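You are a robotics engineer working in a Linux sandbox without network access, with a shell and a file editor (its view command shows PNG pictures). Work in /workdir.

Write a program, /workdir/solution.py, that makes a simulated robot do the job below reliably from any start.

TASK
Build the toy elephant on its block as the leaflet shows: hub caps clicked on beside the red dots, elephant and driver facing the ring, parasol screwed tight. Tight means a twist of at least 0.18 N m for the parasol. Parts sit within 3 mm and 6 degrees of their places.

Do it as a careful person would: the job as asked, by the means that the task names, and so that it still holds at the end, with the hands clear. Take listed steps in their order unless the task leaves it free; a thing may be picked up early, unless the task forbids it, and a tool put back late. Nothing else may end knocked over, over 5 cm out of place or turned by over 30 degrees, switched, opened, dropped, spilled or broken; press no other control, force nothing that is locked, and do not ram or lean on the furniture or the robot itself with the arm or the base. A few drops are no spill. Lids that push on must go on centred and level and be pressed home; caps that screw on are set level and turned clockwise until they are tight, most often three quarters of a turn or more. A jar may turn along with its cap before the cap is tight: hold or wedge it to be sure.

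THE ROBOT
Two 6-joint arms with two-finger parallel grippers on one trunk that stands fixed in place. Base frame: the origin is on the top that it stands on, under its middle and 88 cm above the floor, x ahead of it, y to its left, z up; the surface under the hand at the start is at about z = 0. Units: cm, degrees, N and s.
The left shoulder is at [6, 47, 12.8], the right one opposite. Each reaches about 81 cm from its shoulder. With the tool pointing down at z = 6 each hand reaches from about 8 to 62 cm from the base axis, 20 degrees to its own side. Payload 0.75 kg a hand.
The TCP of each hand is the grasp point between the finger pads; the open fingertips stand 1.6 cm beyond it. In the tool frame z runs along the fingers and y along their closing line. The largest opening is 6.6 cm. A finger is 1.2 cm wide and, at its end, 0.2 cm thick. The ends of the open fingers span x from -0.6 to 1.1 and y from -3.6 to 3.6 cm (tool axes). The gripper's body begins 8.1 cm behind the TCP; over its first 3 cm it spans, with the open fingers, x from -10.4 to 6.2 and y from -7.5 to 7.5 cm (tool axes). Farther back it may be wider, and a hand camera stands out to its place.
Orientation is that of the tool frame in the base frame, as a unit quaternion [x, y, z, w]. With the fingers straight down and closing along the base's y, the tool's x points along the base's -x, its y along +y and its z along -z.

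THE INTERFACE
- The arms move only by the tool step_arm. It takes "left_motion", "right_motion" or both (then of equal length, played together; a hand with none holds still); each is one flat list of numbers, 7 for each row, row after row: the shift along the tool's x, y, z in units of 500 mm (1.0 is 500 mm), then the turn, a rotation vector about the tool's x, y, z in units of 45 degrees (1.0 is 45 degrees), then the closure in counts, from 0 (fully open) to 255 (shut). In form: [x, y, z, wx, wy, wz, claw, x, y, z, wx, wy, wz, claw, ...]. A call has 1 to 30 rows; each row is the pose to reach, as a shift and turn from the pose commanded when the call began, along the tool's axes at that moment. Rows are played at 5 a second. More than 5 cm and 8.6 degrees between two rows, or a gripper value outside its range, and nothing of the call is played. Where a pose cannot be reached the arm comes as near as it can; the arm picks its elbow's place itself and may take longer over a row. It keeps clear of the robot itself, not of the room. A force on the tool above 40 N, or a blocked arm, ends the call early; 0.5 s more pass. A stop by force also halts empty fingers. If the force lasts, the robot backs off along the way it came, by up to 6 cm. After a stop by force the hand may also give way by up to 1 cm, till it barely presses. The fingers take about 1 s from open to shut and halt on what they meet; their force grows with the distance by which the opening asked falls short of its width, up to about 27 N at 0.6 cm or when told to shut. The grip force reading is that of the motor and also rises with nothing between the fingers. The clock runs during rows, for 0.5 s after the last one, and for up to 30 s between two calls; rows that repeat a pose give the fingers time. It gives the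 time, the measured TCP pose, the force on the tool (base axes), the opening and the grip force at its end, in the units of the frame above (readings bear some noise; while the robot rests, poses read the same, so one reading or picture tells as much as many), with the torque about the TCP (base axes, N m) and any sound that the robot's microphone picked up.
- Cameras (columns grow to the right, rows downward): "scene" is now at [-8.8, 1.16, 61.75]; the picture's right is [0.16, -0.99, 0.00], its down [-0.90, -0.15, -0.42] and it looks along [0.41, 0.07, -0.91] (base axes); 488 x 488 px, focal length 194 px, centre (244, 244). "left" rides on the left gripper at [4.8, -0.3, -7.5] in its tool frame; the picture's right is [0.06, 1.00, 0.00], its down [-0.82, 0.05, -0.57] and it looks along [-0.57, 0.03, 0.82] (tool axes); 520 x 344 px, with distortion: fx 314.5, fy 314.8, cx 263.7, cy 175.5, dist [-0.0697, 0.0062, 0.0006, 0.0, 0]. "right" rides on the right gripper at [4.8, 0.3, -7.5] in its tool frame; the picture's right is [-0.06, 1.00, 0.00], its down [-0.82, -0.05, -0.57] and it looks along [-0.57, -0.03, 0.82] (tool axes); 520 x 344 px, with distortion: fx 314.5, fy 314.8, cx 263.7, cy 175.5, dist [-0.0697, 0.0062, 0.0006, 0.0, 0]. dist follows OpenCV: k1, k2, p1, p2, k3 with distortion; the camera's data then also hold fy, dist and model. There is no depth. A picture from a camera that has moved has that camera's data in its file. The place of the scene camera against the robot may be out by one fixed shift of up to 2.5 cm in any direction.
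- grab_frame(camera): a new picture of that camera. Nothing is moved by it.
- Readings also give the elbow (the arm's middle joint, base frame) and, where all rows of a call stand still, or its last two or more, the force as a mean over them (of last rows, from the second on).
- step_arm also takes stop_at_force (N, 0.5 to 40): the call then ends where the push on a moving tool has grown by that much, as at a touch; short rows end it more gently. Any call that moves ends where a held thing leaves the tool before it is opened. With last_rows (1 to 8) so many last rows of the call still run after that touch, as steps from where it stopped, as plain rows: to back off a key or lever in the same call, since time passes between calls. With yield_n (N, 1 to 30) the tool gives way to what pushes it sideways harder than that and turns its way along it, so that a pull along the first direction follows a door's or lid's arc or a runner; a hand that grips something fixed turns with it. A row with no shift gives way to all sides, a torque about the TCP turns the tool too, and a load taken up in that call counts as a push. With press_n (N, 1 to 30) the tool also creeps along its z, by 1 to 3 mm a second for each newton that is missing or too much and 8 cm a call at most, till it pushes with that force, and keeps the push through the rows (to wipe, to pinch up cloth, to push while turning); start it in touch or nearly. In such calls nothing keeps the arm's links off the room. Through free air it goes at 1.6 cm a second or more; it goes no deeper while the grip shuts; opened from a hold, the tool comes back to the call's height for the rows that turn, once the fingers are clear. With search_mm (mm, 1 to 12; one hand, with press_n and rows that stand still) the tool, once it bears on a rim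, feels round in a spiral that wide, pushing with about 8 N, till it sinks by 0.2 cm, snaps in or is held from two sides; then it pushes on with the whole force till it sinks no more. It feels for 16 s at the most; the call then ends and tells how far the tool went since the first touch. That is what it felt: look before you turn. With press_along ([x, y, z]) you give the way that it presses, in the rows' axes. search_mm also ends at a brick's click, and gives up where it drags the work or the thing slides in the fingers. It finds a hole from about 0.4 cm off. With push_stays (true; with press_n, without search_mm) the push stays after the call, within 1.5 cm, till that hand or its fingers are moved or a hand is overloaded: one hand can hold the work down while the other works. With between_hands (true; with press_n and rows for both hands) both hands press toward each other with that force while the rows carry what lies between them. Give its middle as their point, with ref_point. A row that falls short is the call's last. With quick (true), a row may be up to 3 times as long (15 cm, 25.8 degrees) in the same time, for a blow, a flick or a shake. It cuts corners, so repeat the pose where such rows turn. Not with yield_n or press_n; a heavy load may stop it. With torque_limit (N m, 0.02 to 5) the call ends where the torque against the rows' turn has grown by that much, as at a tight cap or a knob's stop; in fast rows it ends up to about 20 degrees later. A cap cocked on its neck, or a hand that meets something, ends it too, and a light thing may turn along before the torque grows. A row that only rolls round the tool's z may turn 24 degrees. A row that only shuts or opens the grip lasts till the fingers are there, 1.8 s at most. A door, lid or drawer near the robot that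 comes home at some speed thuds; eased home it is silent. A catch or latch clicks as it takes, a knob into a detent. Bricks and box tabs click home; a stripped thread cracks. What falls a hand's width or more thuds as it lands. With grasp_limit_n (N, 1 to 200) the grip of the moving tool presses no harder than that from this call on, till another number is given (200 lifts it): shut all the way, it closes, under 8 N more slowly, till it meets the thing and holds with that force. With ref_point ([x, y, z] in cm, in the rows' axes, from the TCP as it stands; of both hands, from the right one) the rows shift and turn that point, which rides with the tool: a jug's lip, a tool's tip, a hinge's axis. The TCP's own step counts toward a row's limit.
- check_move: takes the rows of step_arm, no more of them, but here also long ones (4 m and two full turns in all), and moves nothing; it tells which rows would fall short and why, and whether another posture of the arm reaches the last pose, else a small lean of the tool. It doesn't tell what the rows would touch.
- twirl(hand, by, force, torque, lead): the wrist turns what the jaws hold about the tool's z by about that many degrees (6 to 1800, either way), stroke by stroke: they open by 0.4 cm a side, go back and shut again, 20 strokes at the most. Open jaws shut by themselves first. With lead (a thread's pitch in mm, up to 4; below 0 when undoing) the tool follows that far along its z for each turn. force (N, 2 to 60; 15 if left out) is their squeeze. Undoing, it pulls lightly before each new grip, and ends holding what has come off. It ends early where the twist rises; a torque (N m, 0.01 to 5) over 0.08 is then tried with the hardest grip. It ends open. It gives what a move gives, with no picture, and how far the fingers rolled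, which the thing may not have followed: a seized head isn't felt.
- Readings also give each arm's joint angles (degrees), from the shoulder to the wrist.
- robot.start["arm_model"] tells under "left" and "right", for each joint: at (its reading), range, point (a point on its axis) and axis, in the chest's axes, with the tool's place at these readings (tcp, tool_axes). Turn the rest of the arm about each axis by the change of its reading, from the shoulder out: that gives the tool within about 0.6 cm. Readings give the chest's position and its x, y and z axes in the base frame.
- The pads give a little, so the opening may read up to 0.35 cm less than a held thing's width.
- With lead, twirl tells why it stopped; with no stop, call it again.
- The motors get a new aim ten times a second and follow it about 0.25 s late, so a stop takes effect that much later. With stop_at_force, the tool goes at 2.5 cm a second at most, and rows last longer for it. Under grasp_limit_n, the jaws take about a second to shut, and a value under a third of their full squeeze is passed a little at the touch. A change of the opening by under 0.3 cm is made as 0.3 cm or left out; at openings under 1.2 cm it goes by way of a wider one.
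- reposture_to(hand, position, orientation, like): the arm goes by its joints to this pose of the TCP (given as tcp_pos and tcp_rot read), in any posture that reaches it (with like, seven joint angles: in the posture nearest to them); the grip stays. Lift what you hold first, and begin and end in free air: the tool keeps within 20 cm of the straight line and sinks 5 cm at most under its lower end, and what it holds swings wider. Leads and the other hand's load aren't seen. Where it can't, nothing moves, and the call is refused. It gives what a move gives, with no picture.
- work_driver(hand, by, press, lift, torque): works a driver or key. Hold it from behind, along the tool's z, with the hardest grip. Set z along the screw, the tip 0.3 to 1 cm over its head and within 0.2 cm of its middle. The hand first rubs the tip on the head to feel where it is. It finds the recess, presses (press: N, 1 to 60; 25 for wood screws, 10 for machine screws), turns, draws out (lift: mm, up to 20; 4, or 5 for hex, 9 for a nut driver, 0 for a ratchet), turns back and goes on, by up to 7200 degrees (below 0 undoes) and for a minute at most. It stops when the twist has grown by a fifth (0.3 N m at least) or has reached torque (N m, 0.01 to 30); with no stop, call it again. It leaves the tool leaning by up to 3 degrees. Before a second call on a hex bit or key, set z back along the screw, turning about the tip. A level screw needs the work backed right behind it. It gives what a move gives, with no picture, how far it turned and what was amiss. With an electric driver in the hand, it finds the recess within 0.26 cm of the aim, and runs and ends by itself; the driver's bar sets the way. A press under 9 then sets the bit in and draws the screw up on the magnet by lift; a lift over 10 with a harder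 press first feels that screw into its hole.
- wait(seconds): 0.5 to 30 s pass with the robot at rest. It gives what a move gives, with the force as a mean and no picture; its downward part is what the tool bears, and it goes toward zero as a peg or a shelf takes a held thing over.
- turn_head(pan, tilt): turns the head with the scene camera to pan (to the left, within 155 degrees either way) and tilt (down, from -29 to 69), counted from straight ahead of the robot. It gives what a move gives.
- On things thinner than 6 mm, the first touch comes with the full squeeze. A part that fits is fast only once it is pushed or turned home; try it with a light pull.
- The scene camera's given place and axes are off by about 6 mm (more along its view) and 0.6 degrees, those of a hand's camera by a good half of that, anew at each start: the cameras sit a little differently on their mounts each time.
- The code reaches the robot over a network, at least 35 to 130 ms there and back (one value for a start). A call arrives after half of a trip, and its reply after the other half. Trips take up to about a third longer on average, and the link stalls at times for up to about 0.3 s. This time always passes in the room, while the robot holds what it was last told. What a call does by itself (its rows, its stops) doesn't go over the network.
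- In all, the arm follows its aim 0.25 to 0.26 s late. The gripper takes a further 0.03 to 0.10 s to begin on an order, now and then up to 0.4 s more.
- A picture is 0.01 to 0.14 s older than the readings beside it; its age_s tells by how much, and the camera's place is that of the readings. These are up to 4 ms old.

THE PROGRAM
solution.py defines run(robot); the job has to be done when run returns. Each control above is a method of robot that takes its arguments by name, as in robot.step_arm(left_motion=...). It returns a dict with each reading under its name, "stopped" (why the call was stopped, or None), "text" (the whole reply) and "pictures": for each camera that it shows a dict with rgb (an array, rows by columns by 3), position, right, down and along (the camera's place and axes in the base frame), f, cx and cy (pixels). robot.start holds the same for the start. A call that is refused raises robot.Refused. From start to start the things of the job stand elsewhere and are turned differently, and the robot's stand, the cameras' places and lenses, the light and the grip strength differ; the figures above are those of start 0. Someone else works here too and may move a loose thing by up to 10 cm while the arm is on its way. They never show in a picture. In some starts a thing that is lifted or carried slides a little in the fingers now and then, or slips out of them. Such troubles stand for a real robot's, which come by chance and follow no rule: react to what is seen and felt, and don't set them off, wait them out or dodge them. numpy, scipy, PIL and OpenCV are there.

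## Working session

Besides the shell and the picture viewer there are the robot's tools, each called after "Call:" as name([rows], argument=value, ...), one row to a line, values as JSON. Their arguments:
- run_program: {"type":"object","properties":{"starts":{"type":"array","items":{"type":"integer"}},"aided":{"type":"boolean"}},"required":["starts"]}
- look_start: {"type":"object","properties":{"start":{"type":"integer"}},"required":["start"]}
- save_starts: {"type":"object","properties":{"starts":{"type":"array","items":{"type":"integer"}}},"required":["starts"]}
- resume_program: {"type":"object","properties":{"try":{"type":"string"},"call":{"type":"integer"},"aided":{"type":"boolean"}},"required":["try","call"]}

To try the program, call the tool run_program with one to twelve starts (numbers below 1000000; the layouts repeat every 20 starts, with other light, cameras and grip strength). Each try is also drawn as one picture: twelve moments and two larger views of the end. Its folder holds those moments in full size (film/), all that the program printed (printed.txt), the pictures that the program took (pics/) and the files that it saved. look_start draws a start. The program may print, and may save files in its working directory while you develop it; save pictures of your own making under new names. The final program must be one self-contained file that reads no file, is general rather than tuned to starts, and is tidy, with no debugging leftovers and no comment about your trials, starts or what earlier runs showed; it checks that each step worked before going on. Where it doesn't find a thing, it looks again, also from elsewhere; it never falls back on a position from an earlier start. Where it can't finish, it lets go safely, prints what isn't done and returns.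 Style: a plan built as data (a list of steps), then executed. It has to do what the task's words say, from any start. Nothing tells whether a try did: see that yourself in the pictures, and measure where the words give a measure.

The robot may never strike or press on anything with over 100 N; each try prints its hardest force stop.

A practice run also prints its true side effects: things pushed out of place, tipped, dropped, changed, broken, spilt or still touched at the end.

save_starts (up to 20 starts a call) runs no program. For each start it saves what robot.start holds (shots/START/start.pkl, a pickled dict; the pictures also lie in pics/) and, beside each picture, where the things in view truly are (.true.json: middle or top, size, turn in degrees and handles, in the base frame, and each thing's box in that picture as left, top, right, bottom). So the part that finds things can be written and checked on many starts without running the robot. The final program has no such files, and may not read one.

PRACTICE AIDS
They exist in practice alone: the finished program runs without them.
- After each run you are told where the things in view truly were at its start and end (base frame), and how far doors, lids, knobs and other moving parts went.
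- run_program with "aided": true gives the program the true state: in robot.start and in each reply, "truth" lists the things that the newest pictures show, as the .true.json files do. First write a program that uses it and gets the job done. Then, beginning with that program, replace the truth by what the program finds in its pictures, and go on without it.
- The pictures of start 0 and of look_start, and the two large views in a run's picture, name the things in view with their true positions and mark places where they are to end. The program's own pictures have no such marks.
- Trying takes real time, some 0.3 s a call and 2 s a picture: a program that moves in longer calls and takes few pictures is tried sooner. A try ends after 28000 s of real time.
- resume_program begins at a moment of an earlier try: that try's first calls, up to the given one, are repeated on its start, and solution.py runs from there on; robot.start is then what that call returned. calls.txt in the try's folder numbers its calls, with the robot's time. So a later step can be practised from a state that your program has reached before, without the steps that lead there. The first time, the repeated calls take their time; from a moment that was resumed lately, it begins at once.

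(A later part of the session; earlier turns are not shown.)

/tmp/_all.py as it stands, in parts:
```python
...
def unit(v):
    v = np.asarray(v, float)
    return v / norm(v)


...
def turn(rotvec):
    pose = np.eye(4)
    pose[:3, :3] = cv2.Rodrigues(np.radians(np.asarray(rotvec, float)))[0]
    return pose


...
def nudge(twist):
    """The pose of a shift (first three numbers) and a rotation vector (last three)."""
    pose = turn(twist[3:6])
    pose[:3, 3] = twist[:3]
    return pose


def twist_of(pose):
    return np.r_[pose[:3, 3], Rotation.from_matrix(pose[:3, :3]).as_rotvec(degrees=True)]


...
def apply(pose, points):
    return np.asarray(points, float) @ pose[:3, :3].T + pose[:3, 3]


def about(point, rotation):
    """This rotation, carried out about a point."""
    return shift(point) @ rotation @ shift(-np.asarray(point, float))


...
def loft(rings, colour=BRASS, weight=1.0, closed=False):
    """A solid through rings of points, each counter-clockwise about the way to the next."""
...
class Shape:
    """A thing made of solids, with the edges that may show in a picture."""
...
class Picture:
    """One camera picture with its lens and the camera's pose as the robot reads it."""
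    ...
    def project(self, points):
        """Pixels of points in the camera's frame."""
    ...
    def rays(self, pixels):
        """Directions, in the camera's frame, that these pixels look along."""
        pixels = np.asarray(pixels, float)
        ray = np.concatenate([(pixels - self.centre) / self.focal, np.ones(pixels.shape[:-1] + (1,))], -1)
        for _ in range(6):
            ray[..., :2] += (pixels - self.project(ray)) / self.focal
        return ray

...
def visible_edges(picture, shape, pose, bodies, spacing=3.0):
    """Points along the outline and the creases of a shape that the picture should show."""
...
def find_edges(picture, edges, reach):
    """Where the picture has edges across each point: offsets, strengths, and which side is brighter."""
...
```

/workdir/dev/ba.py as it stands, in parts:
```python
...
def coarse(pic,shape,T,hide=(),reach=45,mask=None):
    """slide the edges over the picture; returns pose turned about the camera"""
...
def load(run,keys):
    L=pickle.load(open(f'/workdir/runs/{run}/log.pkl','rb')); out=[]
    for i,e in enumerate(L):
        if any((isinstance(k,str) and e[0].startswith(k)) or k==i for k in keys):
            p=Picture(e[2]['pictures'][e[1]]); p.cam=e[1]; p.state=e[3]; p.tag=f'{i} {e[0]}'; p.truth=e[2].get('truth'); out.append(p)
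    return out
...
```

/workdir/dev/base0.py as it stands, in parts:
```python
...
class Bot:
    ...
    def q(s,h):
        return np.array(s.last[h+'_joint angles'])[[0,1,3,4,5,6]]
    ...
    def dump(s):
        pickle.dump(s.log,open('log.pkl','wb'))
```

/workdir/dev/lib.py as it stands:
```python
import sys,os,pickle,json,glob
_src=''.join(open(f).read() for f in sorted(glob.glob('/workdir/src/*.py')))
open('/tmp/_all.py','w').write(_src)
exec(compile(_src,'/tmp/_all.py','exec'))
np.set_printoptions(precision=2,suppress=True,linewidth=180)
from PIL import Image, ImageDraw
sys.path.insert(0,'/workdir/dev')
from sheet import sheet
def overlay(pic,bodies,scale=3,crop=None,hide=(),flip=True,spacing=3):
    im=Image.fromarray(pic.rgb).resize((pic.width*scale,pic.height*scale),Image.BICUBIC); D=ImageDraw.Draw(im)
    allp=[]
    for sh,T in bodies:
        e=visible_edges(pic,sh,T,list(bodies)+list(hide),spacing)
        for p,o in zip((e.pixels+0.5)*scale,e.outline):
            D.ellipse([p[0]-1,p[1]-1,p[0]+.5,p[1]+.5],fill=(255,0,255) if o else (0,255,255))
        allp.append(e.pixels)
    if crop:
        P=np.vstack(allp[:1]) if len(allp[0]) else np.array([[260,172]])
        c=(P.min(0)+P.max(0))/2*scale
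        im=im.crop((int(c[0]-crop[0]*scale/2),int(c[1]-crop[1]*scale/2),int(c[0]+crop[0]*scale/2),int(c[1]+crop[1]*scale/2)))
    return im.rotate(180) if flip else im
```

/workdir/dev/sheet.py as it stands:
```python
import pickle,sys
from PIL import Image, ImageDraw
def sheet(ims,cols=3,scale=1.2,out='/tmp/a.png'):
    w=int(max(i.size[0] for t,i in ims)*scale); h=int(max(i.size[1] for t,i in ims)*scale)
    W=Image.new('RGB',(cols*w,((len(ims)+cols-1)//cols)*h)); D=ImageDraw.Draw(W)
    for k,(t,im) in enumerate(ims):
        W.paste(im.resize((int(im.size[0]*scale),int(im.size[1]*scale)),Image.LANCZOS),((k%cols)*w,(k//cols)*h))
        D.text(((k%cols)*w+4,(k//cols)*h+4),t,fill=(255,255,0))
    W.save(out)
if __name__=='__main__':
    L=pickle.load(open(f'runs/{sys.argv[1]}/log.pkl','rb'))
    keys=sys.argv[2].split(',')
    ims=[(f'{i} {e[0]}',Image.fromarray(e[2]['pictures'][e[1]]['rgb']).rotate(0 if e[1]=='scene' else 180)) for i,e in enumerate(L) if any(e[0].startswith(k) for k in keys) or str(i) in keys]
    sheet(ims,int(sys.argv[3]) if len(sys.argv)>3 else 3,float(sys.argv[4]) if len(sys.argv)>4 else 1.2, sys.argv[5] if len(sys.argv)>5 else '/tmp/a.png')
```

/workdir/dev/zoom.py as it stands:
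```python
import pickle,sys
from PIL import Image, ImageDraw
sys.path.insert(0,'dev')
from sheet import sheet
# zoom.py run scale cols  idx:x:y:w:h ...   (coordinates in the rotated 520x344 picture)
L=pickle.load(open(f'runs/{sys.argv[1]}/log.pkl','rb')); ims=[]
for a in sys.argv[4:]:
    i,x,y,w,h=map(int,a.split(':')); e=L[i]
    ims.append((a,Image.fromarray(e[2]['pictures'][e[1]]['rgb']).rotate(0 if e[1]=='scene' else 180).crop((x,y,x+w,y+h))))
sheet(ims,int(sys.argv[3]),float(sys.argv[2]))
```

Call:
run_program(starts=[1,21])

```text
start 1: the program ran to its end; ended at 280 s after 209 calls; force stops 0; side effects: none; picture: runs/007_start1/film.png
truly, at the start (base frame, cm): wheeled axle middle [23.8, 14.8, 3.0], turned 121.0 degrees; spoked wheel middle [11.0, -14.7, 3.0], turned -12.0 degrees; wheeled axle middle [29.6, 18.4, 3.0], turned 121.0 degrees; spoked wheel middle [17.7, -16.1, 3.0], turned -12.0 degrees; brass elephant middle [36.1, 36.0, 5.0], turned 103.0 degrees; red saddle middle [21.3, 33.7, 1.7], turned -173.0 degrees; round seat middle [12.2, 30.2, 1.0], turned 162.0 degrees; elephant driver middle [22.7, -8.4, 2.0], turned -107.0 degrees; red hub cap middle [9.8, -20.8, 3.0], turned -11.0 degrees; red hub cap middle [16.4, -22.2, 3.0], turned -11.0 degrees; parasol middle [32.0, -18.6, 4.4], turned -104.0 degrees; axle rest middle [26.6, 16.8, 1.6], turned -59.0 degrees; parasol block middle [32.0, -18.6, 1.0], turned -104.0 degrees
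truly, at the end (base frame, cm): wheeled axle middle [23.8, 14.8, 3.0], turned 121.0 degrees; spoked wheel middle [11.0, -14.7, 3.0], turned -12.0 degrees; wheeled axle middle [29.6, 18.4, 3.0], turned 121.0 degrees; spoked wheel middle [17.7, -16.1, 3.0], turned -12.0 degrees; brass elephant middle [36.1, 36.0, 5.0], turned 103.0 degrees; red saddle middle [21.3, 33.7, 1.7], turned -173.0 degrees; round seat middle [12.2, 30.2, 1.0], turned 162.0 degrees; elephant driver middle [22.7, -8.4, 2.0], turned -107.0 degrees; red hub cap middle [9.8, -20.8, 3.0], turned -11.0 degrees; red hub cap middle [16.4, -22.2, 3.0], turned -11.0 degrees; parasol middle [32.0, -18.6, 4.4], turned -104.0 degrees; toy elephant leaflet middle [49.9, -1.9, 13.3], turned -90.0 degrees; toy cart middle [21.8, 3.0, 4.7], turned -90.0 degrees; parasol block middle [32.0, -18.6, 1.0], turned -104.0 degrees; axle rest middle [26.6, 16.8, 1.6], turned -59.0 degrees; wheel rack middle [13.9, -18.4, 1.2], turned -102.0 degrees
pre left t 29.2 pos [24.51 21.12 31.31] err [ 0.29  0.03 -0.44] [0.7 0.4 0.2] F [10.3, -3.6, 7.0] q [ 27.6 -28.5 116.6  50.3  69.2 -71. ]
pre left t 52.6 pos [24.6   4.98 25.37] err [-0.11  0.4  -0.25] [ 0.8 -0.7 -0.1] F [-4.9, 11.0, -2.6] q [ 55.5  -5.5 104.8  38.   43.6 -54.2]

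start 21: the program ran to its end; ended at 270 s after 209 calls; force stops 0; side effects: none; picture: runs/007_start21/film.png
truly, at the start (base frame, cm): wheeled axle middle [23.8, 14.8, 3.0], turned 121.0 degrees; spoked wheel middle [11.0, -14.7, 3.0], turned -12.0 degrees; wheeled axle middle [29.6, 18.4, 3.0], turned 121.0 degrees; spoked wheel middle [17.7, -16.1, 3.0], turned -12.0 degrees; brass elephant middle [36.1, 36.0, 5.0], turned 103.0 degrees; red saddle middle [21.3, 33.7, 1.7], turned -173.0 degrees; round seat middle [12.2, 30.2, 1.0], turned 162.0 degrees; elephant driver middle [22.7, -8.4, 2.0], turned -107.0 degrees; red hub cap middle [9.8, -20.8, 3.0], turned -11.0 degrees; red hub cap middle [16.4, -22.2, 3.0], turned -11.0 degrees; parasol middle [32.0, -18.6, 4.4], turned -104.0 degrees; axle rest middle [26.6, 16.8, 1.6], turned -59.0 degrees; toy cart middle [21.8, 3.0, 4.7], turned -90.0 degrees; parasol block middle [32.0, -18.6, 1.0], turned -104.0 degrees; toy elephant leaflet middle [49.9, -1.9, 13.3], turned -90.0 degrees
truly, at the end (base frame, cm): wheeled axle middle [23.8, 14.8, 3.0], turned 121.0 degrees; spoked wheel middle [11.0, -14.7, 3.0], turned -12.0 degrees; wheeled axle middle [29.6, 18.4, 3.0], turned 121.0 degrees; spoked wheel middle [17.7, -16.1, 3.0], turned -12.0 degrees; brass elephant middle [36.1, 36.0, 5.0], turned 103.0 degrees; red saddle middle [21.3, 33.7, 1.7], turned -173.0 degrees; round seat middle [12.2, 30.2, 1.0], turned 162.0 degrees; elephant driver middle [22.7, -8.4, 2.0], turned -107.0 degrees; red hub cap middle [9.8, -20.8, 3.0], turned -11.0 degrees; red hub cap middle [16.4, -22.2, 3.0], turned -11.0 degrees; parasol middle [32.0, -18.6, 4.4], turned -104.0 degrees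; toy elephant leaflet middle [49.9, -1.9, 13.3], turned -90.0 degrees; toy cart middle [21.8, 3.0, 4.7], turned -90.0 degrees; parasol block middle [32.0, -18.6, 1.0], turned -104.0 degrees; axle rest middle [26.6, 16.8, 1.6], turned -59.0 degrees; wheel rack middle [13.9, -18.4, 1.2], turned -102.0 degrees
pre left t 28.6 pos [24.52 21.19 31.41] err [ 0.3   0.1  -0.34] [0.8 0.7 0.2] F [7.8, -2.4, 4.6] q [ 27.4 -28.5 116.4  50.3  69.6 -70.9]
pre left t 51.0 pos [24.45  4.85 25.42] err [-0.26  0.27 -0.2 ] [ 0.5 -0.4 -0.4] F [-5.4, 10.0, -3.2] q [ 55.6  -5.5 104.7  38.5  43.6 -54.4]
```

```bash
cd /workdir; python3 dev/sheet.py 007_start1 grip 3 1.2 /tmp/a.png; python3 - <<'E'
import sys; sys.path.insert(0,'dev')
from ba import *
P=[p for p in load('007_start1',['own']) if p.cam=='right']
ims=[]
for p in P[::2]:
    print(p.state['right_opening'])
    ims.append((p.tag,Image.fromarray((255*(p.rgb/255.)**0.5).astype(np.uint8)).rotate(180)))
sheet(ims,3,1.2,'/tmp/b.png')
E
```

```text
6.6
3.5
0.0
```

View /tmp/a.png

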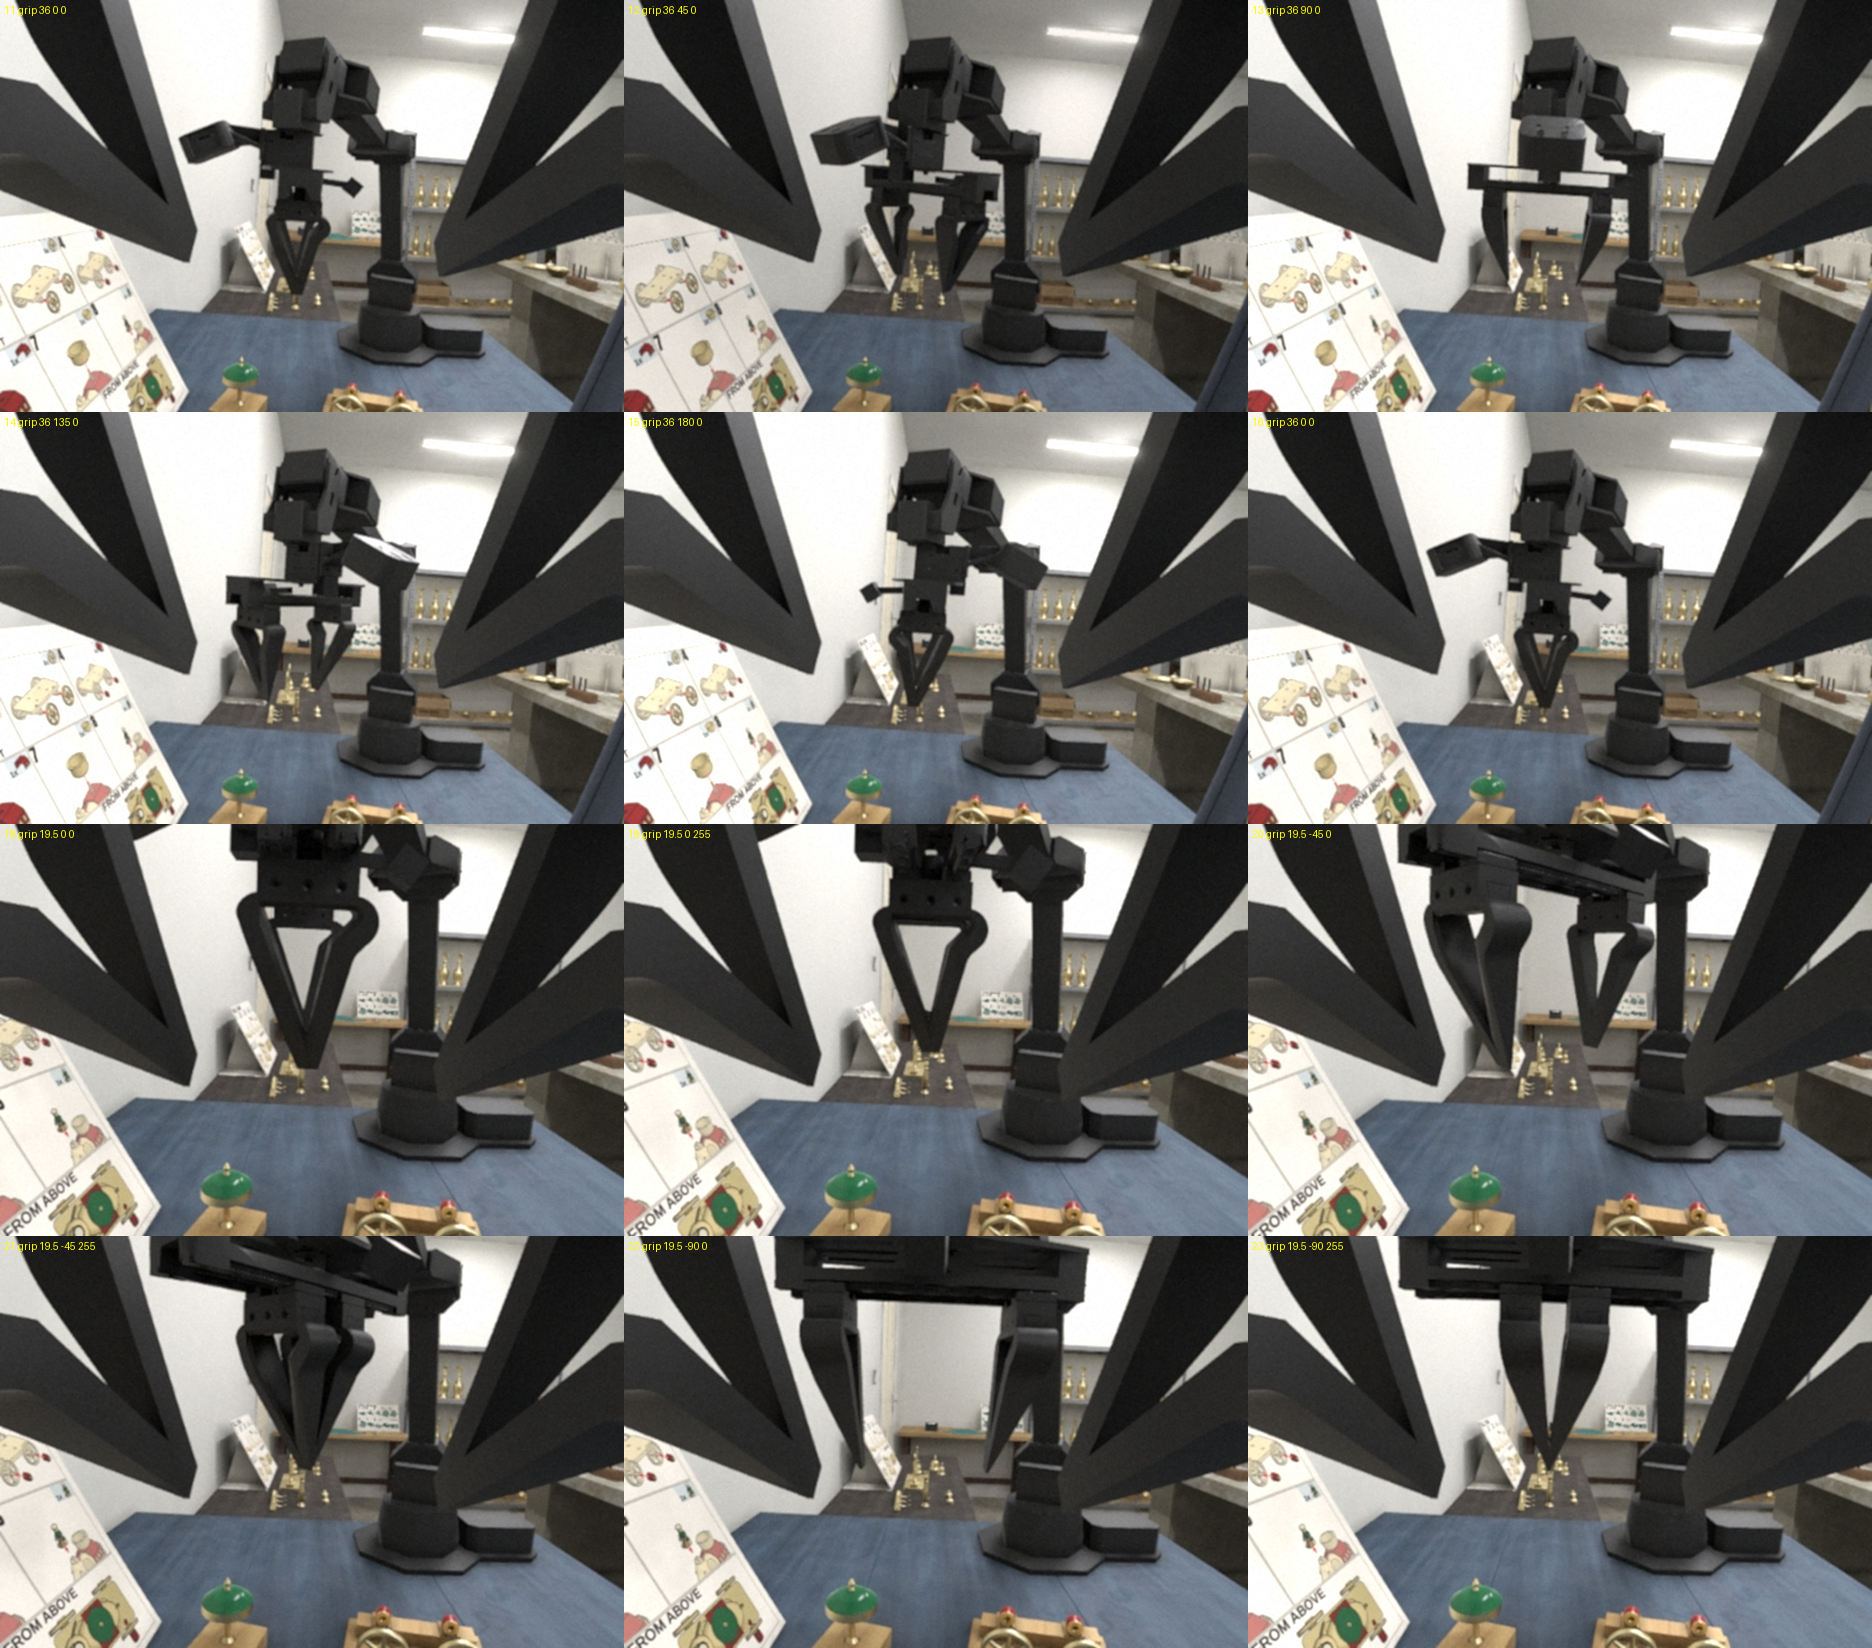

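View /tmp/b.png

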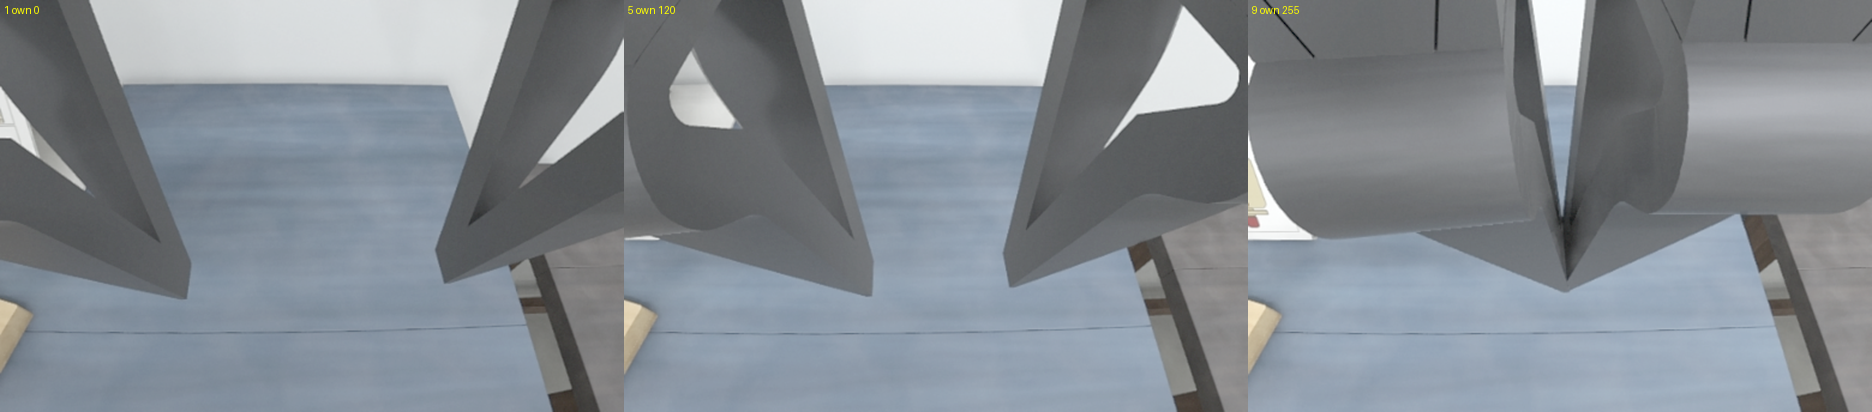

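```bash
cd /workdir; cat > dev/gba.py <<'E'
"""general offline bundle adjustment: every view is a function of named parameters"""
from ba import *
class Par(dict):
    used=None
    def __getitem__(s,k):
        if s.used is not None: s.used.add(k)
        return dict.__getitem__(s,k)
    def __getattr__(s,k):
        if k.startswith('__'): raise AttributeError(k)
        return s[k]
    def add(s,sig,**kw):
        for k,v in kw.items(): s[k]=float(v); s.sig[k]=sig; s.mean[k]=float(v)
    def addpose(s,name,st,sr):
        st=np.broadcast_to(st,3); sr=np.broadcast_to(sr,3)
        for i in range(6): s.add(np.r_[st,sr][i],**{f'{name}:{i}':0})
    def pose(s,name): return nudge(np.array([s[f'{name}:{i}'] for i in range(6)]))
    def __init__(s): s.sig={}; s.mean={}
SCHED=((8,3),(6,2),(4,1.5),(3,1),(3,.8),(2,.6))
def gba(par,views,sched=SCHED,fixed=lambda k:False,verbose=True,spacing=2.5):
    """views: (picture, solids(par), pose(par), occluders) ; pose is the shape's in the camera"""
    names=[k for k in par if par.sig[k]>0 and not fixed(k)]; ix={k:i for i,k in enumerate(names)}; n=len(names)
    bloom=getattr(gba,'bloom',0)
    for reach,s in sched:
        obs=[]; cache={}
        for pic,solids,pose,hide in views:
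            if solids not in cache:
                par.used=set(); sh=Shape(*solids(par)); deps=[k for k in par.used if k in ix]; par.used=None; dV=[]
                for k in deps:
                    par[k]+=1e-3; dV.append((np.vstack([x.vertices for x in solids(par)])-sh.vertices)/1e-3); par[k]-=1e-3
                cache[solids]=sh,deps,np.array(dV).reshape(len(deps),len(sh.vertices),3)
            sh,deps,dV=cache[solids]
            par.used=set(); T=pose(par); pd=[k for k in par.used if k in ix]; par.used=None
            e=visible_edges(pic,sh,T,[(sh,T)]+list(hide(par) if callable(hide) else hide),spacing)
            if len(e.pixels)<3: obs.append(None); continue
            off,st,br=find_edges(pic,e,reach); pc=apply(T,e.points)
            G=np.stack([((pic.project(pc+np.eye(3)[k]*1e-3)-e.pixels)*e.normals).sum(1)/1e-3 for k in range(3)],1)
            dP=(dV[:,e.ends[:,0]]*(1-e.along)+dV[:,e.ends[:,1]]*e.along)@T[:3,:3].T
            cols=dict(zip(deps,np.einsum('knc,nc->kn',dP,G)))
            for k in pd:
                par[k]+=1e-3; cols[k]=cols.get(k,0)+((apply(pose(par),e.points)-pc)*G).sum(1)/1e-3; par[k]-=1e-3
            obs.append((off,st,br,e.weights,np.array(list(cols.values())).reshape(len(cols),len(off)).T,np.array([ix[k] for k in cols],int)))
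        x=np.zeros(n+1); x[-1]=bloom
        pw=np.r_[[1/par.sig[k]**2 for k in names],1/.3**2]; d0=np.r_[[par[k]-par.mean[k] for k in names],0]
        for it in range(5):
            H=np.diag(pw); g=-pw*(d0+x); stats=[]
            for o in obs:
                if o is None: stats.append((0,0)); continue
                off,st,br,w,J,idx=o
                r=off+br*x[-1]-(J@x[idx])[:,None]; idx=np.r_[idx,n]
                a=st*np.exp(-r*r/(2*s*s)); tot=a.sum(1); a/=(tot+1e-12)[:,None]
                W=w*tot/(tot+0.15); rr=(a*r).sum(1); JJ=np.c_[J,-(a*br).sum(1)]
                H[np.ix_(idx,idx)]+=JJ.T@(JJ*W[:,None])/(s*s*3); g[idx]+=JJ.T@(W*rr)/(s*s*3)
                stats.append((W.sum()/w.sum(),np.sqrt((W*rr*rr).sum()/(W.sum()+1e-9))))
            x+=np.linalg.solve(H,g)
        for k in names: par[k]+=x[ix[k]]
        bloom=x[-1]
    sd=np.sqrt(np.diag(inv(H)))
    if verbose:
        print(', '.join(f'{k}={par[k]:.3f}'+(f'({sd[ix[k]]:.2f})' if sd[ix[k]]>.015 else '') for k in names if ':' not in k),'| bloom %.2f'%bloom)
        print('inl',np.array(stats)[:,0]); print('rms',np.array(stats)[:,1])
    return np.array(stats)
def show(par,views,idx,scale=2,crop=None,cols=3,out='/tmp/a.png',gamma=1):
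    ims=[]
    for i in idx:
        pic,solids,pose,hide=views[i]; keep=pic.rgb; pic.rgb=(255*(keep/255.)**gamma).astype(np.uint8)
        ims.append((getattr(pic,'tag',''),overlay(pic,[(Shape(*solids(par)),pose(par))],scale,crop,hide=hide(par) if callable(hide) else hide,spacing=4))); pic.rgb=keep
    sheet(ims,cols,1,out)
def toolpose(st,h):
    T=np.eye(4); T[:3,:3]=Rotation.from_quat(st[h+'_tcp_rot']).as_matrix(); T[:3,3]=st[h+'_tcp_pos']; return T
E
cat > dev/m_finger.py <<'E'
from gba import *
par=Par()
ZS=[-5.4,-4.6,-3.4,-2,-0.5,1.6]
par.add(.3,tipz=1.6,xa=-0.4,sa=0.39,xb=0.4,sb=0.39,y0=0,lean=0.08,wa=0.5,wb=0.5,zc=-0.5)
par.add(0.02,ytip=0.0)
for i,t in enumerate([1.85,1.85,1.7,1.3,0.75,0.15]): par.add(.3,**{f'ta{i}':t,f'tb{i}':t})
par.add(.3,xb0=3.05,xb1=3.1,xb2=2.4,zb0=-5.4,zb1=-4.6,zb2=-3.4)
def finger(p,gap):
    out=[]
    for side in (1,-1):
        for k,sg in(('a',-1),('b',1)):
            rings=[]
            for i,z in enumerate(ZS):
                if i==5: z=p.tipz
                if i==4: z=p.zc
                if k=='b' and i<3: z=p[f'zb{i}']
                back=p.tipz-z
                xo=p['x'+k]+sg*p['s'+k]*back
                if k=='b' and i<2: xo=p[f'xb{i}']
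                xi=xo-sg*p['w'+k] if i<4 else (p.xa+p.xb)/2-sg*0.05
                yi=gap/2+p.ytip+p.lean*back; yo=yi+p[f't{k}{i}']
                x0,x1=sorted((xo,xi)); r=[(x0,yi,z),(x1,yi,z),(x1,yo,z),(x0,yo,z)]
                if side<0: r=[(x,-y,z) for x,y,z in r][::-1]
                rings.append(r)
            out.append(loft(rings,colour=BLACK))
    return out
views=[]; B={}
def builder(key,gap):
    if key not in B:
        par.add(0.03 if gap>0 else 0.005,**{f'gap{key}':gap}); B[key]=lambda p:finger(p,p[f'gap{key}'])
    return B[key]
MOUNT={}
def own(p,name,st,h):
    if name not in MOUNT: MOUNT[name]=inv(toolpose(st,h))@p.read_pose; par.addpose(name,.2,.3)
    M=MOUNT[name]; g=st[h+'_opening']
    views.append((p,builder(g,g),lambda q:inv(M@q.pose(name)),[]))
for run in('007_start1','007_start21'):
    for p in load(run,['own']):
        if p.state[p.cam+'_opening']>1: own(p,run+p.cam,p.state,p.cam)
n1=len(views)
for s in range(20):
    st=pickle.load(open(f'shots/{s}/start.pkl','rb'))
    for h in('left','right'):
        if s!=1: p=Picture(st['pictures'][h]); p.tag=f'{s}{h}'; own(p,f'{s}{h}',st,h)
n2=len(views)
for run in('007_start1','007_start21'):
    for p in load(run,[18,19,20,21,22,23]):
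        T=inv(p.read_pose)@toolpose(p.state,'right'); g=p.state['right_opening']; f=builder(g,g)
        T=max((coarse(p,Shape(*f(par)),about(T[:3,3],turn(unit(T[:3,3])*a))@T) for a in(-6,-3,0,3,6)),key=lambda r:r[1])[0]
        name=run+p.tag; par.addpose(name,1,3); views.append((p,f,lambda q,T=T,name=name:T@q.pose(name),[]))
if __name__=='__main__':
    gba(par,views,((30,12),(20,8),(12,4)),fixed=lambda k:':' not in k,verbose=False,spacing=5)
    gba(par,views,((20,8),(12,5),(10,3),(6,2),(4,1.2),(3,.8)),spacing=5)
    show(par,views,[1,5,7,n2,n2+2,n2+5],1,None,3,gamma=.5)
    A=np.array([[par[f'{k}:{i}'] for i in range(6)] for k in MOUNT]); print(A.mean(0),A.std(0)); print(np.array([twist_of(M) for k,M in MOUNT.items() if 'right' in k]).std(0))
    pickle.dump(dict(par),open('/tmp/finger.pkl','wb'))
E
time python3 dev/m_finger.py
```

```text
tipz=1.582(0.02), xa=-0.009(0.03), sa=0.333, xb=0.992(0.03), sb=0.299, y0=0.000(0.30), lean=0.088, wa=-0.001, wb=0.402, zc=-0.608, ytip=-0.073, ta0=1.571(0.07), tb0=1.668(0.03), ta1=2.337, tb1=1.780(0.02), ta2=2.362, tb2=1.650(0.02), ta3=2.024, tb3=0.001, ta4=0.273, tb4=0.050, ta5=0.267(0.03), tb5=0.023, xb0=3.189(0.03), xb1=3.306(0.03), xb2=2.400(0.30), zb0=-5.462, zb1=-4.750, zb2=-3.563, gap6.6=6.557, gap5.0=5.033, gap3.5=3.588, gap1.9=2.045, gap6.61=6.579, gap5.02=5.043, gap6.59=6.528(0.02), gap0.0=-0.006, gap6.57=6.564(0.03) | bloom -0.35
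inl [0.38 0.48 0.38 0.42 0.3  0.34 0.29 0.27 0.5  0.47 0.49 0.35 0.36 0.3  0.31 0.27 0.52 0.36 0.5  0.48 0.31 0.31 0.31 0.49 0.38 0.49 0.46 0.4  0.33 0.44 0.48 0.44 0.56 0.55 0.31
 0.36 0.29 0.46 0.45 0.31 0.28 0.33 0.51 0.49 0.28 0.4  0.47 0.46 0.5  0.47 0.5  0.5  0.46 0.43 0.33 0.28 0.42 0.36 0.5  0.58 0.34 0.4  0.44 0.39 0.51 0.55]
rms [0.8  0.49 0.6  0.58 0.58 0.73 0.54 0.73 0.66 0.64 0.75 0.63 0.75 0.55 0.74 0.57 0.5  0.58 0.56 0.45 0.64 0.56 0.56 0.63 0.61 0.55 0.48 0.57 0.51 0.43 0.57 0.52 0.54 0.63 0.53
 0.65 0.63 0.61 0.57 0.68 0.52 0.63 0.46 0.49 0.61 0.51 0.65 0.62 0.49 0.55 0.65 0.52 0.55 0.69 0.8  0.77 0.73 0.81 0.77 0.67 0.89 0.85 0.73 0.73 0.74 0.74]
[ 0.03 -0.01  0.04 -0.05  0.13 -0.02] [0.19 0.16 0.34 0.41 0.22 0.28]
[0.04 0.03 0.02 0.09 0.08 0.06]
real	0m7.120s
user	0m7.856s
sys	0m0.319s
```

View /tmp/a.png

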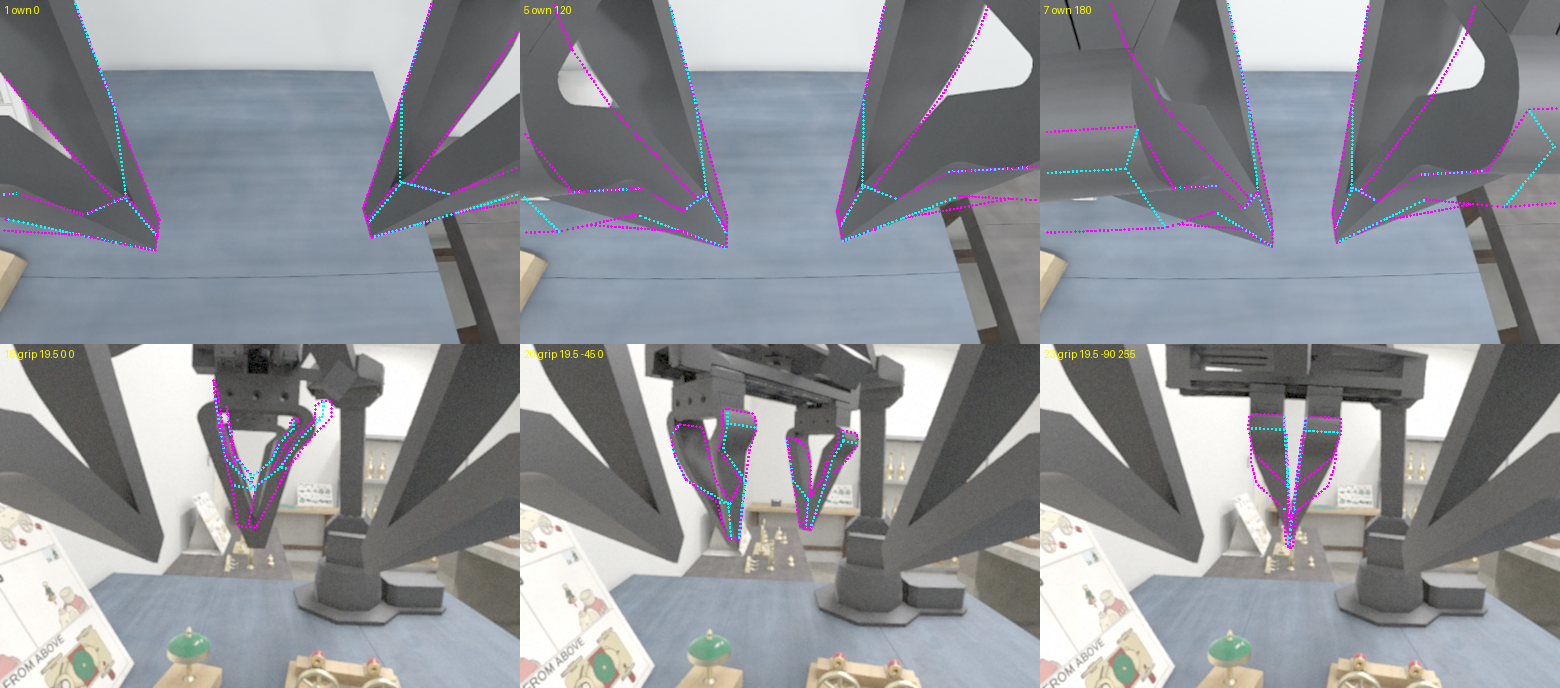

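```bash
cd /workdir; python3 - <<'E'
import sys; sys.path.insert(0,'dev')
from ba import *
P=[p for p in load('007_start1',['own']) if p.cam=='right']
ims=[]
for p in P[:4]:
    im=Image.fromarray((255*np.clip(p.rgb/110.,0,1)**0.8).astype(np.uint8)).rotate(180).crop((0,0,520,270)).resize((1040,540),Image.BICUBIC)
    ims.append((p.tag,im))
sheet(ims,2,1,'/tmp/b.png')
E
python3 dev/zoom.py 007_start1 3 4 18:180:20:160:200 19:180:20:160:200 22:130:20:250:200 23:180:20:160:200
```

```text
(no output)
```

View /tmp/b.png

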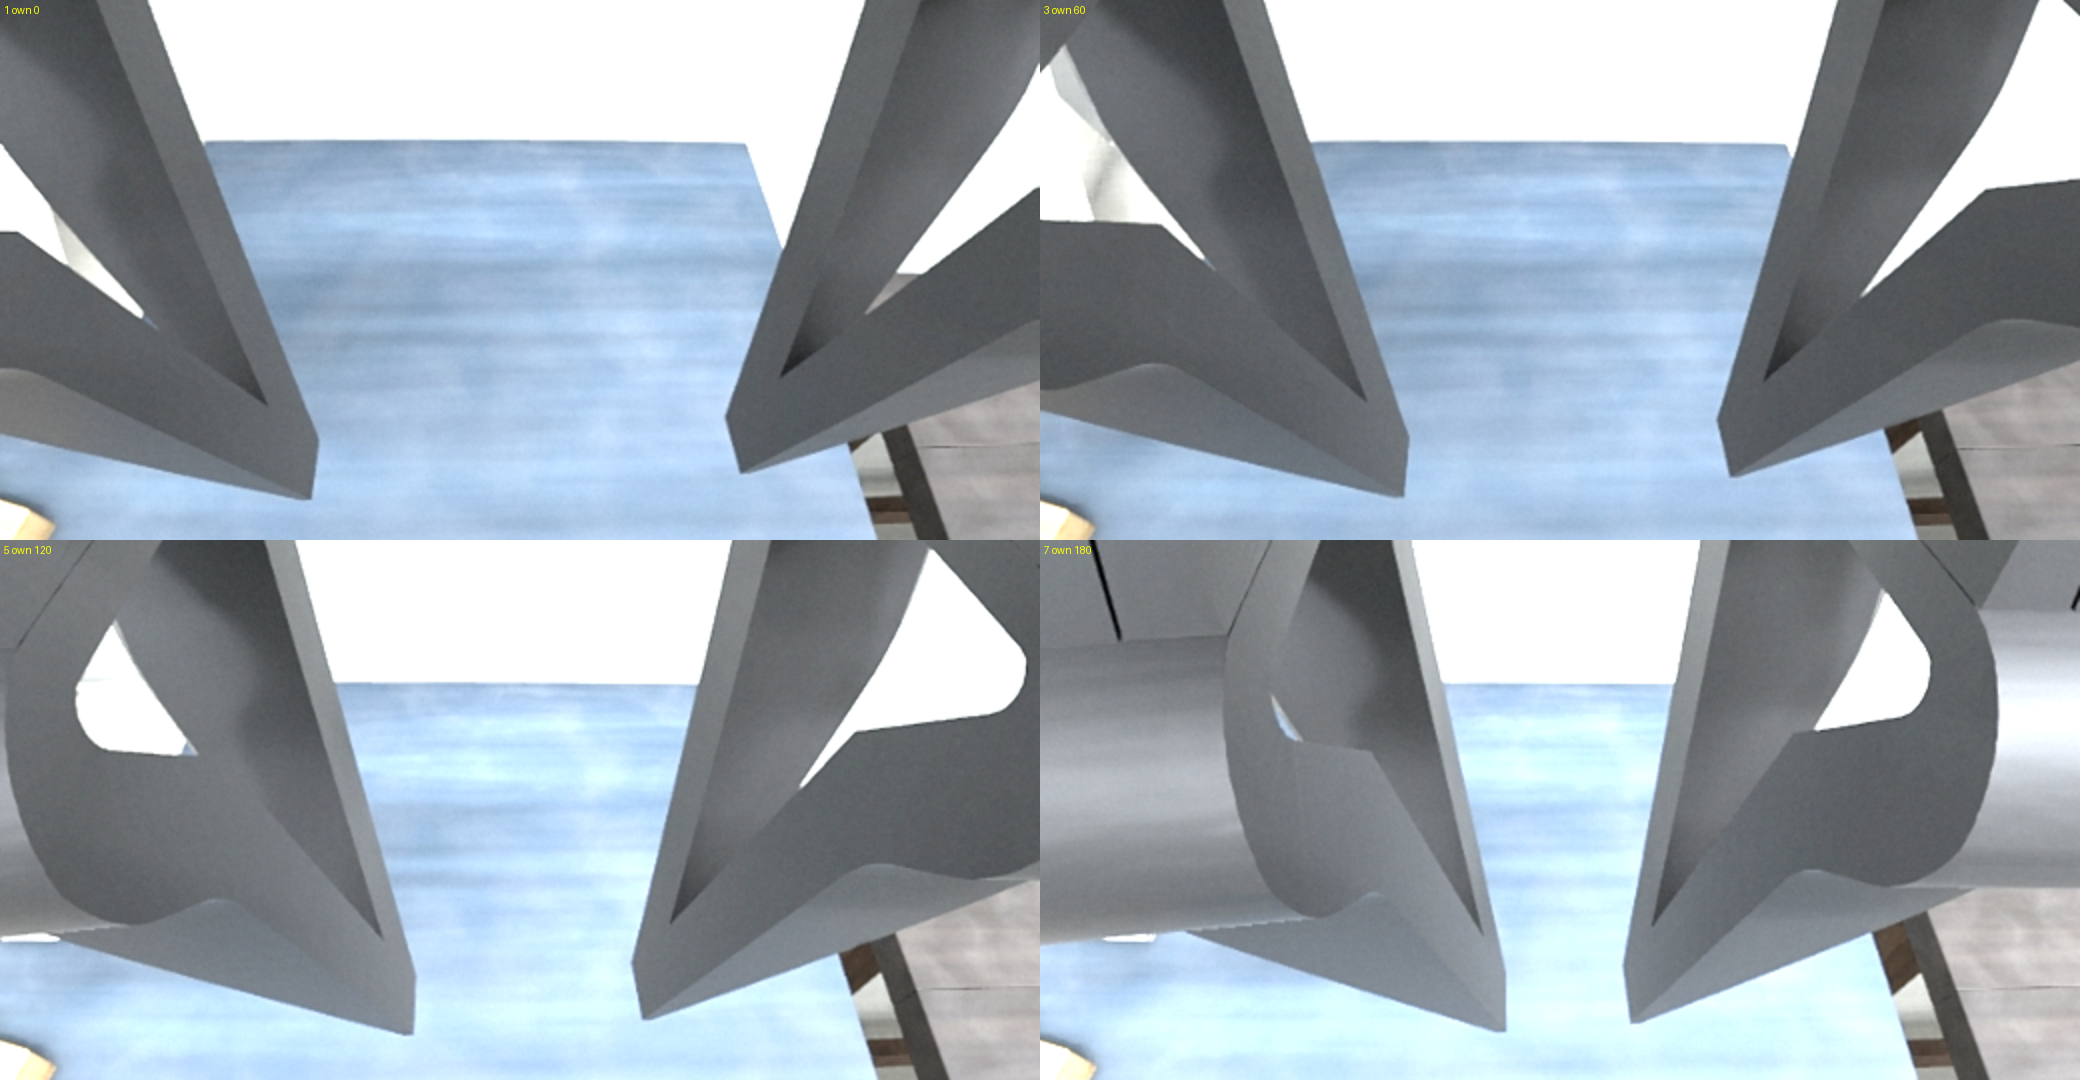

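```bash
cd /workdir; python3 - <<'E'
import sys; sys.path.insert(0,'dev')
from gba import *
from scipy.optimize import least_squares
P=[p for p in load('007_start1',['own']) if p.cam=='right']; p=P[0]
M=inv(toolpose(p.state,'right'))@p.read_pose
gap=[6.6,5.05,3.5,1.93]
O=dict(A=[(0,318,438),(0,726,416),(1,369,436),(1,677,419),(2,415,435),(2,632,423),(3,465,432),(3,583,425)],
B=[(0,311,499),(0,741,473),(1,364,497),(1,690,477),(2,413,495),(2,642,480),(3,465,491),(3,591,483)],
C=[(0,267,405),(0,780,378),(1,327,402),(1,724,382),(2,384,399),(2,670,385),(3,443,397),(3,612,388)],
D=[(0,18,232),(1,121,225),(1,945,189),(2,857,192),(3,331,212),(3,755,194)],
E=[(0,20,368),(1,118,362),(1,972,318),(2,217,358),(2,880,323),(3,335,352),(3,770,330)],
F=[(2,130,384),(2,985,339),(3,280,377),(3,855,346)],G=[(2,17,108),(3,187,95),(3,940,70)],H=[(2,105,208),(2,995,172),(3,260,201),(3,865,176)])
px=lambda u,v:np.array([519.5-u/2,343.5-v/2])
def res(x):
    T=inv(M@nudge(x[:6])); r=list(x[:6]/[.2,.2,.3,.3,.3,.3])
    for k,(n,L) in enumerate(O.items()):
        for i,u,v in L:
            s=1 if u<520 else -1; q=x[6+3*k:9+3*k]
            r+=list(p.project(apply(T,[q[0],s*(q[1]+gap[i]/2),q[2]]))-px(u,v))
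    return r
s=least_squares(res,np.r_[np.zeros(6),np.tile([0,0,0],8)]); print(s.x[:6],np.std(s.fun))
for k,n in enumerate(O): print(n,s.x[6+3*k:9+3*k])
C=M@nudge(s.x[:6])
def plane(i,a,b):
    s=1 if a[0]<520 else -1
    r=p.rays([px(*a),px(*b)])@C[:3,:3].T; n=unit(np.cross(*r)); c=C[:3,3]-[0,s*gap[i]/2,0]
    return n*[1,s,1],n@c
for name,L in dict(far=[(0,(318,438),(148,0)),(0,(726,416),(866,0)),(3,(465,432),(371,0)),(3,(583,425),(660,0))],
   farin=[(0,(267,405),(97,0)),(0,(780,378),(920,0)),(3,(443,397),(353,0)),(3,(612,388),(686,0))],
   nearback=[(0,(302,499),(0,435)),(0,(748,473),(1040,380)),(3,(458,491),(150,392)),(3,(600,483),(935,348))],
   farback=[(0,(142,318),(0,145)),(0,(866,314),(1010,110)),(1,(822,296),(950,110)),(2,(800,248),(885,115)),(3,(776,190),(830,100))]).items():
    N,d=map(np.array,zip(*[plane(*l) for l in L]))
    print(name,[np.r_[np.linalg.lstsq(N[:,:2],d-N[:,2]*z,rcond=None)[0],z] for z in(1.6,-1,-3,-5)])
E
```

```text
[ 0.19 -0.01 -0.01  0.02  0.25  0.09] 0.8666483087863799
A [ 0.24 -0.01  1.62]
B [1.21 0.01 1.69]
C [ 0.6   0.17 -0.16]
D [ 1.4  0.6 -4.3]
E [ 2.3   0.6  -3.83]
F [ 3.01  0.61 -4.66]
G [ 2.29  0.76 -5.88]
H [ 2.33  0.63 -5.29]
far [array([ 0.27, -0.02,  1.6 ]), array([-0.68,  0.24, -1.  ]), array([-1.41,  0.45, -3.  ]), array([-2.14,  0.65, -5.  ])]
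farin [array([1.25, 0.01, 1.6 ]), array([ 0.31,  0.25, -1.  ]), array([-0.41,  0.43, -3.  ]), array([-1.13,  0.61, -5.  ])]
nearback [array([1.24, 0.1 , 1.6 ]), array([ 1.78,  1.16, -1.  ]), array([ 2.2 ,  1.96, -3.  ]), array([ 2.61,  2.77, -5.  ])]
farback [array([ 1.42, -0.08,  1.6 ]), array([ 0.12,  1.26, -1.  ]), array([-0.88,  2.3 , -3.  ]), array([-1.87,  3.33, -5.  ])]
```

```bash
cd /workdir; python3 - <<'E'
s=open('dev/m_finger.py').read()
a=s.index('ZS=['); b=s.index('views=[]')
s=s[:a]+'''# stations round the loop: outer x, z, thickness; inner x, z, thickness
ST=[(0.03,1.6,0.1, 0.38,-0.2,0.62),(1.0,1.65,0.1, 0.42,-0.2,0.62),(2.05,-3.7,1.7, 1.15,-4.0,1.8),(2.8,-4.65,1.95, 2.1,-5.2,1.95),(2.85,-5.4,1.95, 2.05,-5.35,1.95),(2.1,-5.95,1.95,1.8,-5.5,1.95),
    (-2.6,-5.9,1.95,-1.5,-5.5,1.95),(-2.0,-4.0,1.9,-1.0,-4.0,1.9),(-1.45,-2.5,1.5,-0.45,-2.5,1.5)]
for i,r in enumerate(ST):
    for n,v in zip(('x','z','t','X','Z','T'),r): par.add(.1,**{f'{n}{i}':v})
par.add(.02,lean=0.1,ytip=0)
def finger(p,gap):
    rings=[]
    for i in range(len(ST)):
        j=0 if i==1 else i
        o=p[f'x{i}'],p[f'z{i}'],p[f't{i}']; n=p[f'X{j}']+0.02*(i==1),p[f'Z{j}'],p[f'T{j}']
        f=lambda x,z,t:(x,gap/2+p.ytip+p.lean*(1.6-z)+t,z)
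        rings.append([f(*o[:2],0),f(*o),f(*n),f(*n[:2],0)])
    rings=np.array(rings)
    return [loft(rings,closed=True,colour=BLACK),loft(rings[:,::-1]*[1,-1,1],closed=True,colour=BLACK)]
sh=Shape(*finger(par,2)); print('volume',(sh.centres*np.cross(*(sh.vertices[sh.faces[:,1:]]-sh.vertices[sh.faces[:,:1]]).transpose(1,0,2))).sum()/6)
'''+s[b:]
s=s.replace("((20,8),(12,5),(10,3),(6,2),(4,1.2),(3,.8))","((10,3),(6,2),(4,1.2),(3,.8),(2,.6))")
open('dev/m_finger.py','w').write(s)
E
time python3 dev/m_finger.py
```

```text
volume -40.86389833333334
x0=-0.017(0.02), z0=1.498(0.03), t0=-0.005, X0=0.407(0.02), Z0=-0.571(0.02), T0=0.427, x1=1.013(0.02), z1=1.533(0.03), t1=0.010, X1=0.420(0.10), Z1=-0.200(0.10), T1=0.620(0.10), x2=2.057(0.02), z2=-3.900(0.02), t2=1.976, X2=1.163(0.02), Z2=-4.344(0.02), T2=2.035, x3=2.875(0.02), z3=-4.796(0.02), t3=1.817(0.02), X3=2.037(0.02), Z3=-5.267(0.02), T3=1.884(0.03), x4=2.955(0.03), z4=-5.325(0.03), t4=1.733(0.04), X4=2.066(0.02), Z4=-5.422(0.02), T4=1.914(0.04), x5=2.287(0.05), z5=-5.555(0.02), t5=1.844(0.04), X5=1.942(0.02), Z5=-5.557(0.02), T5=1.909(0.05), x6=-2.605(0.03), z6=-5.584(0.02), t6=1.909(0.04), X6=-1.697(0.03), Z6=-5.556(0.02), T6=1.780(0.02), x7=-2.010(0.03), z7=-3.992(0.06), t7=1.957(0.02), X7=-1.001(0.02), Z7=-3.604(0.02), T7=1.730, x8=-1.454(0.03), z8=-2.483(0.06), t8=1.550(0.02), X8=-0.600(0.03), Z8=-2.626(0.05), T8=1.390(0.02), lean=0.101, ytip=-0.070, gap6.6=6.604, gap5.0=5.026, gap3.5=3.560, gap1.9=1.989, gap6.61=6.614, gap5.02=5.036, gap6.59=6.601, gap0.0=-0.006, gap6.57=6.502(0.02) | bloom 0.01
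inl [0.56 0.56 0.52 0.55 0.48 0.51 0.42 0.45 0.59 0.43 0.58 0.39 0.55 0.34 0.5  0.36 0.55 0.56 0.56 0.54 0.52 0.53 0.55 0.56 0.47 0.57 0.51 0.54 0.56 0.5  0.52 0.54 0.59 0.62 0.55
 0.57 0.53 0.57 0.51 0.55 0.2  0.53 0.53 0.56 0.56 0.54 0.56 0.57 0.55 0.59 0.57 0.54 0.54 0.56 0.54 0.53 0.5  0.44 0.58 0.53 0.55 0.55 0.5  0.49 0.54 0.48]
rms [0.32 0.3  0.38 0.34 0.4  0.38 0.44 0.42 0.34 0.52 0.34 0.52 0.4  0.52 0.48 0.54 0.31 0.33 0.27 0.28 0.34 0.29 0.3  0.3  0.32 0.3  0.33 0.32 0.31 0.36 0.3  0.33 0.31 0.31 0.28
 0.29 0.31 0.3  0.33 0.31 0.41 0.28 0.3  0.31 0.3  0.34 0.33 0.33 0.35 0.29 0.3  0.34 0.3  0.34 0.54 0.52 0.54 0.54 0.52 0.51 0.56 0.54 0.55 0.53 0.65 0.64]
[ 0.08 -0.02  0.06  0.03  0.07  0.02] [0.18 0.21 0.37 0.26 0.2  0.2 ]
[0.04 0.03 0.02 0.09 0.08 0.06]
real	0m6.848s
user	0m7.703s
sys	0m0.244s
```

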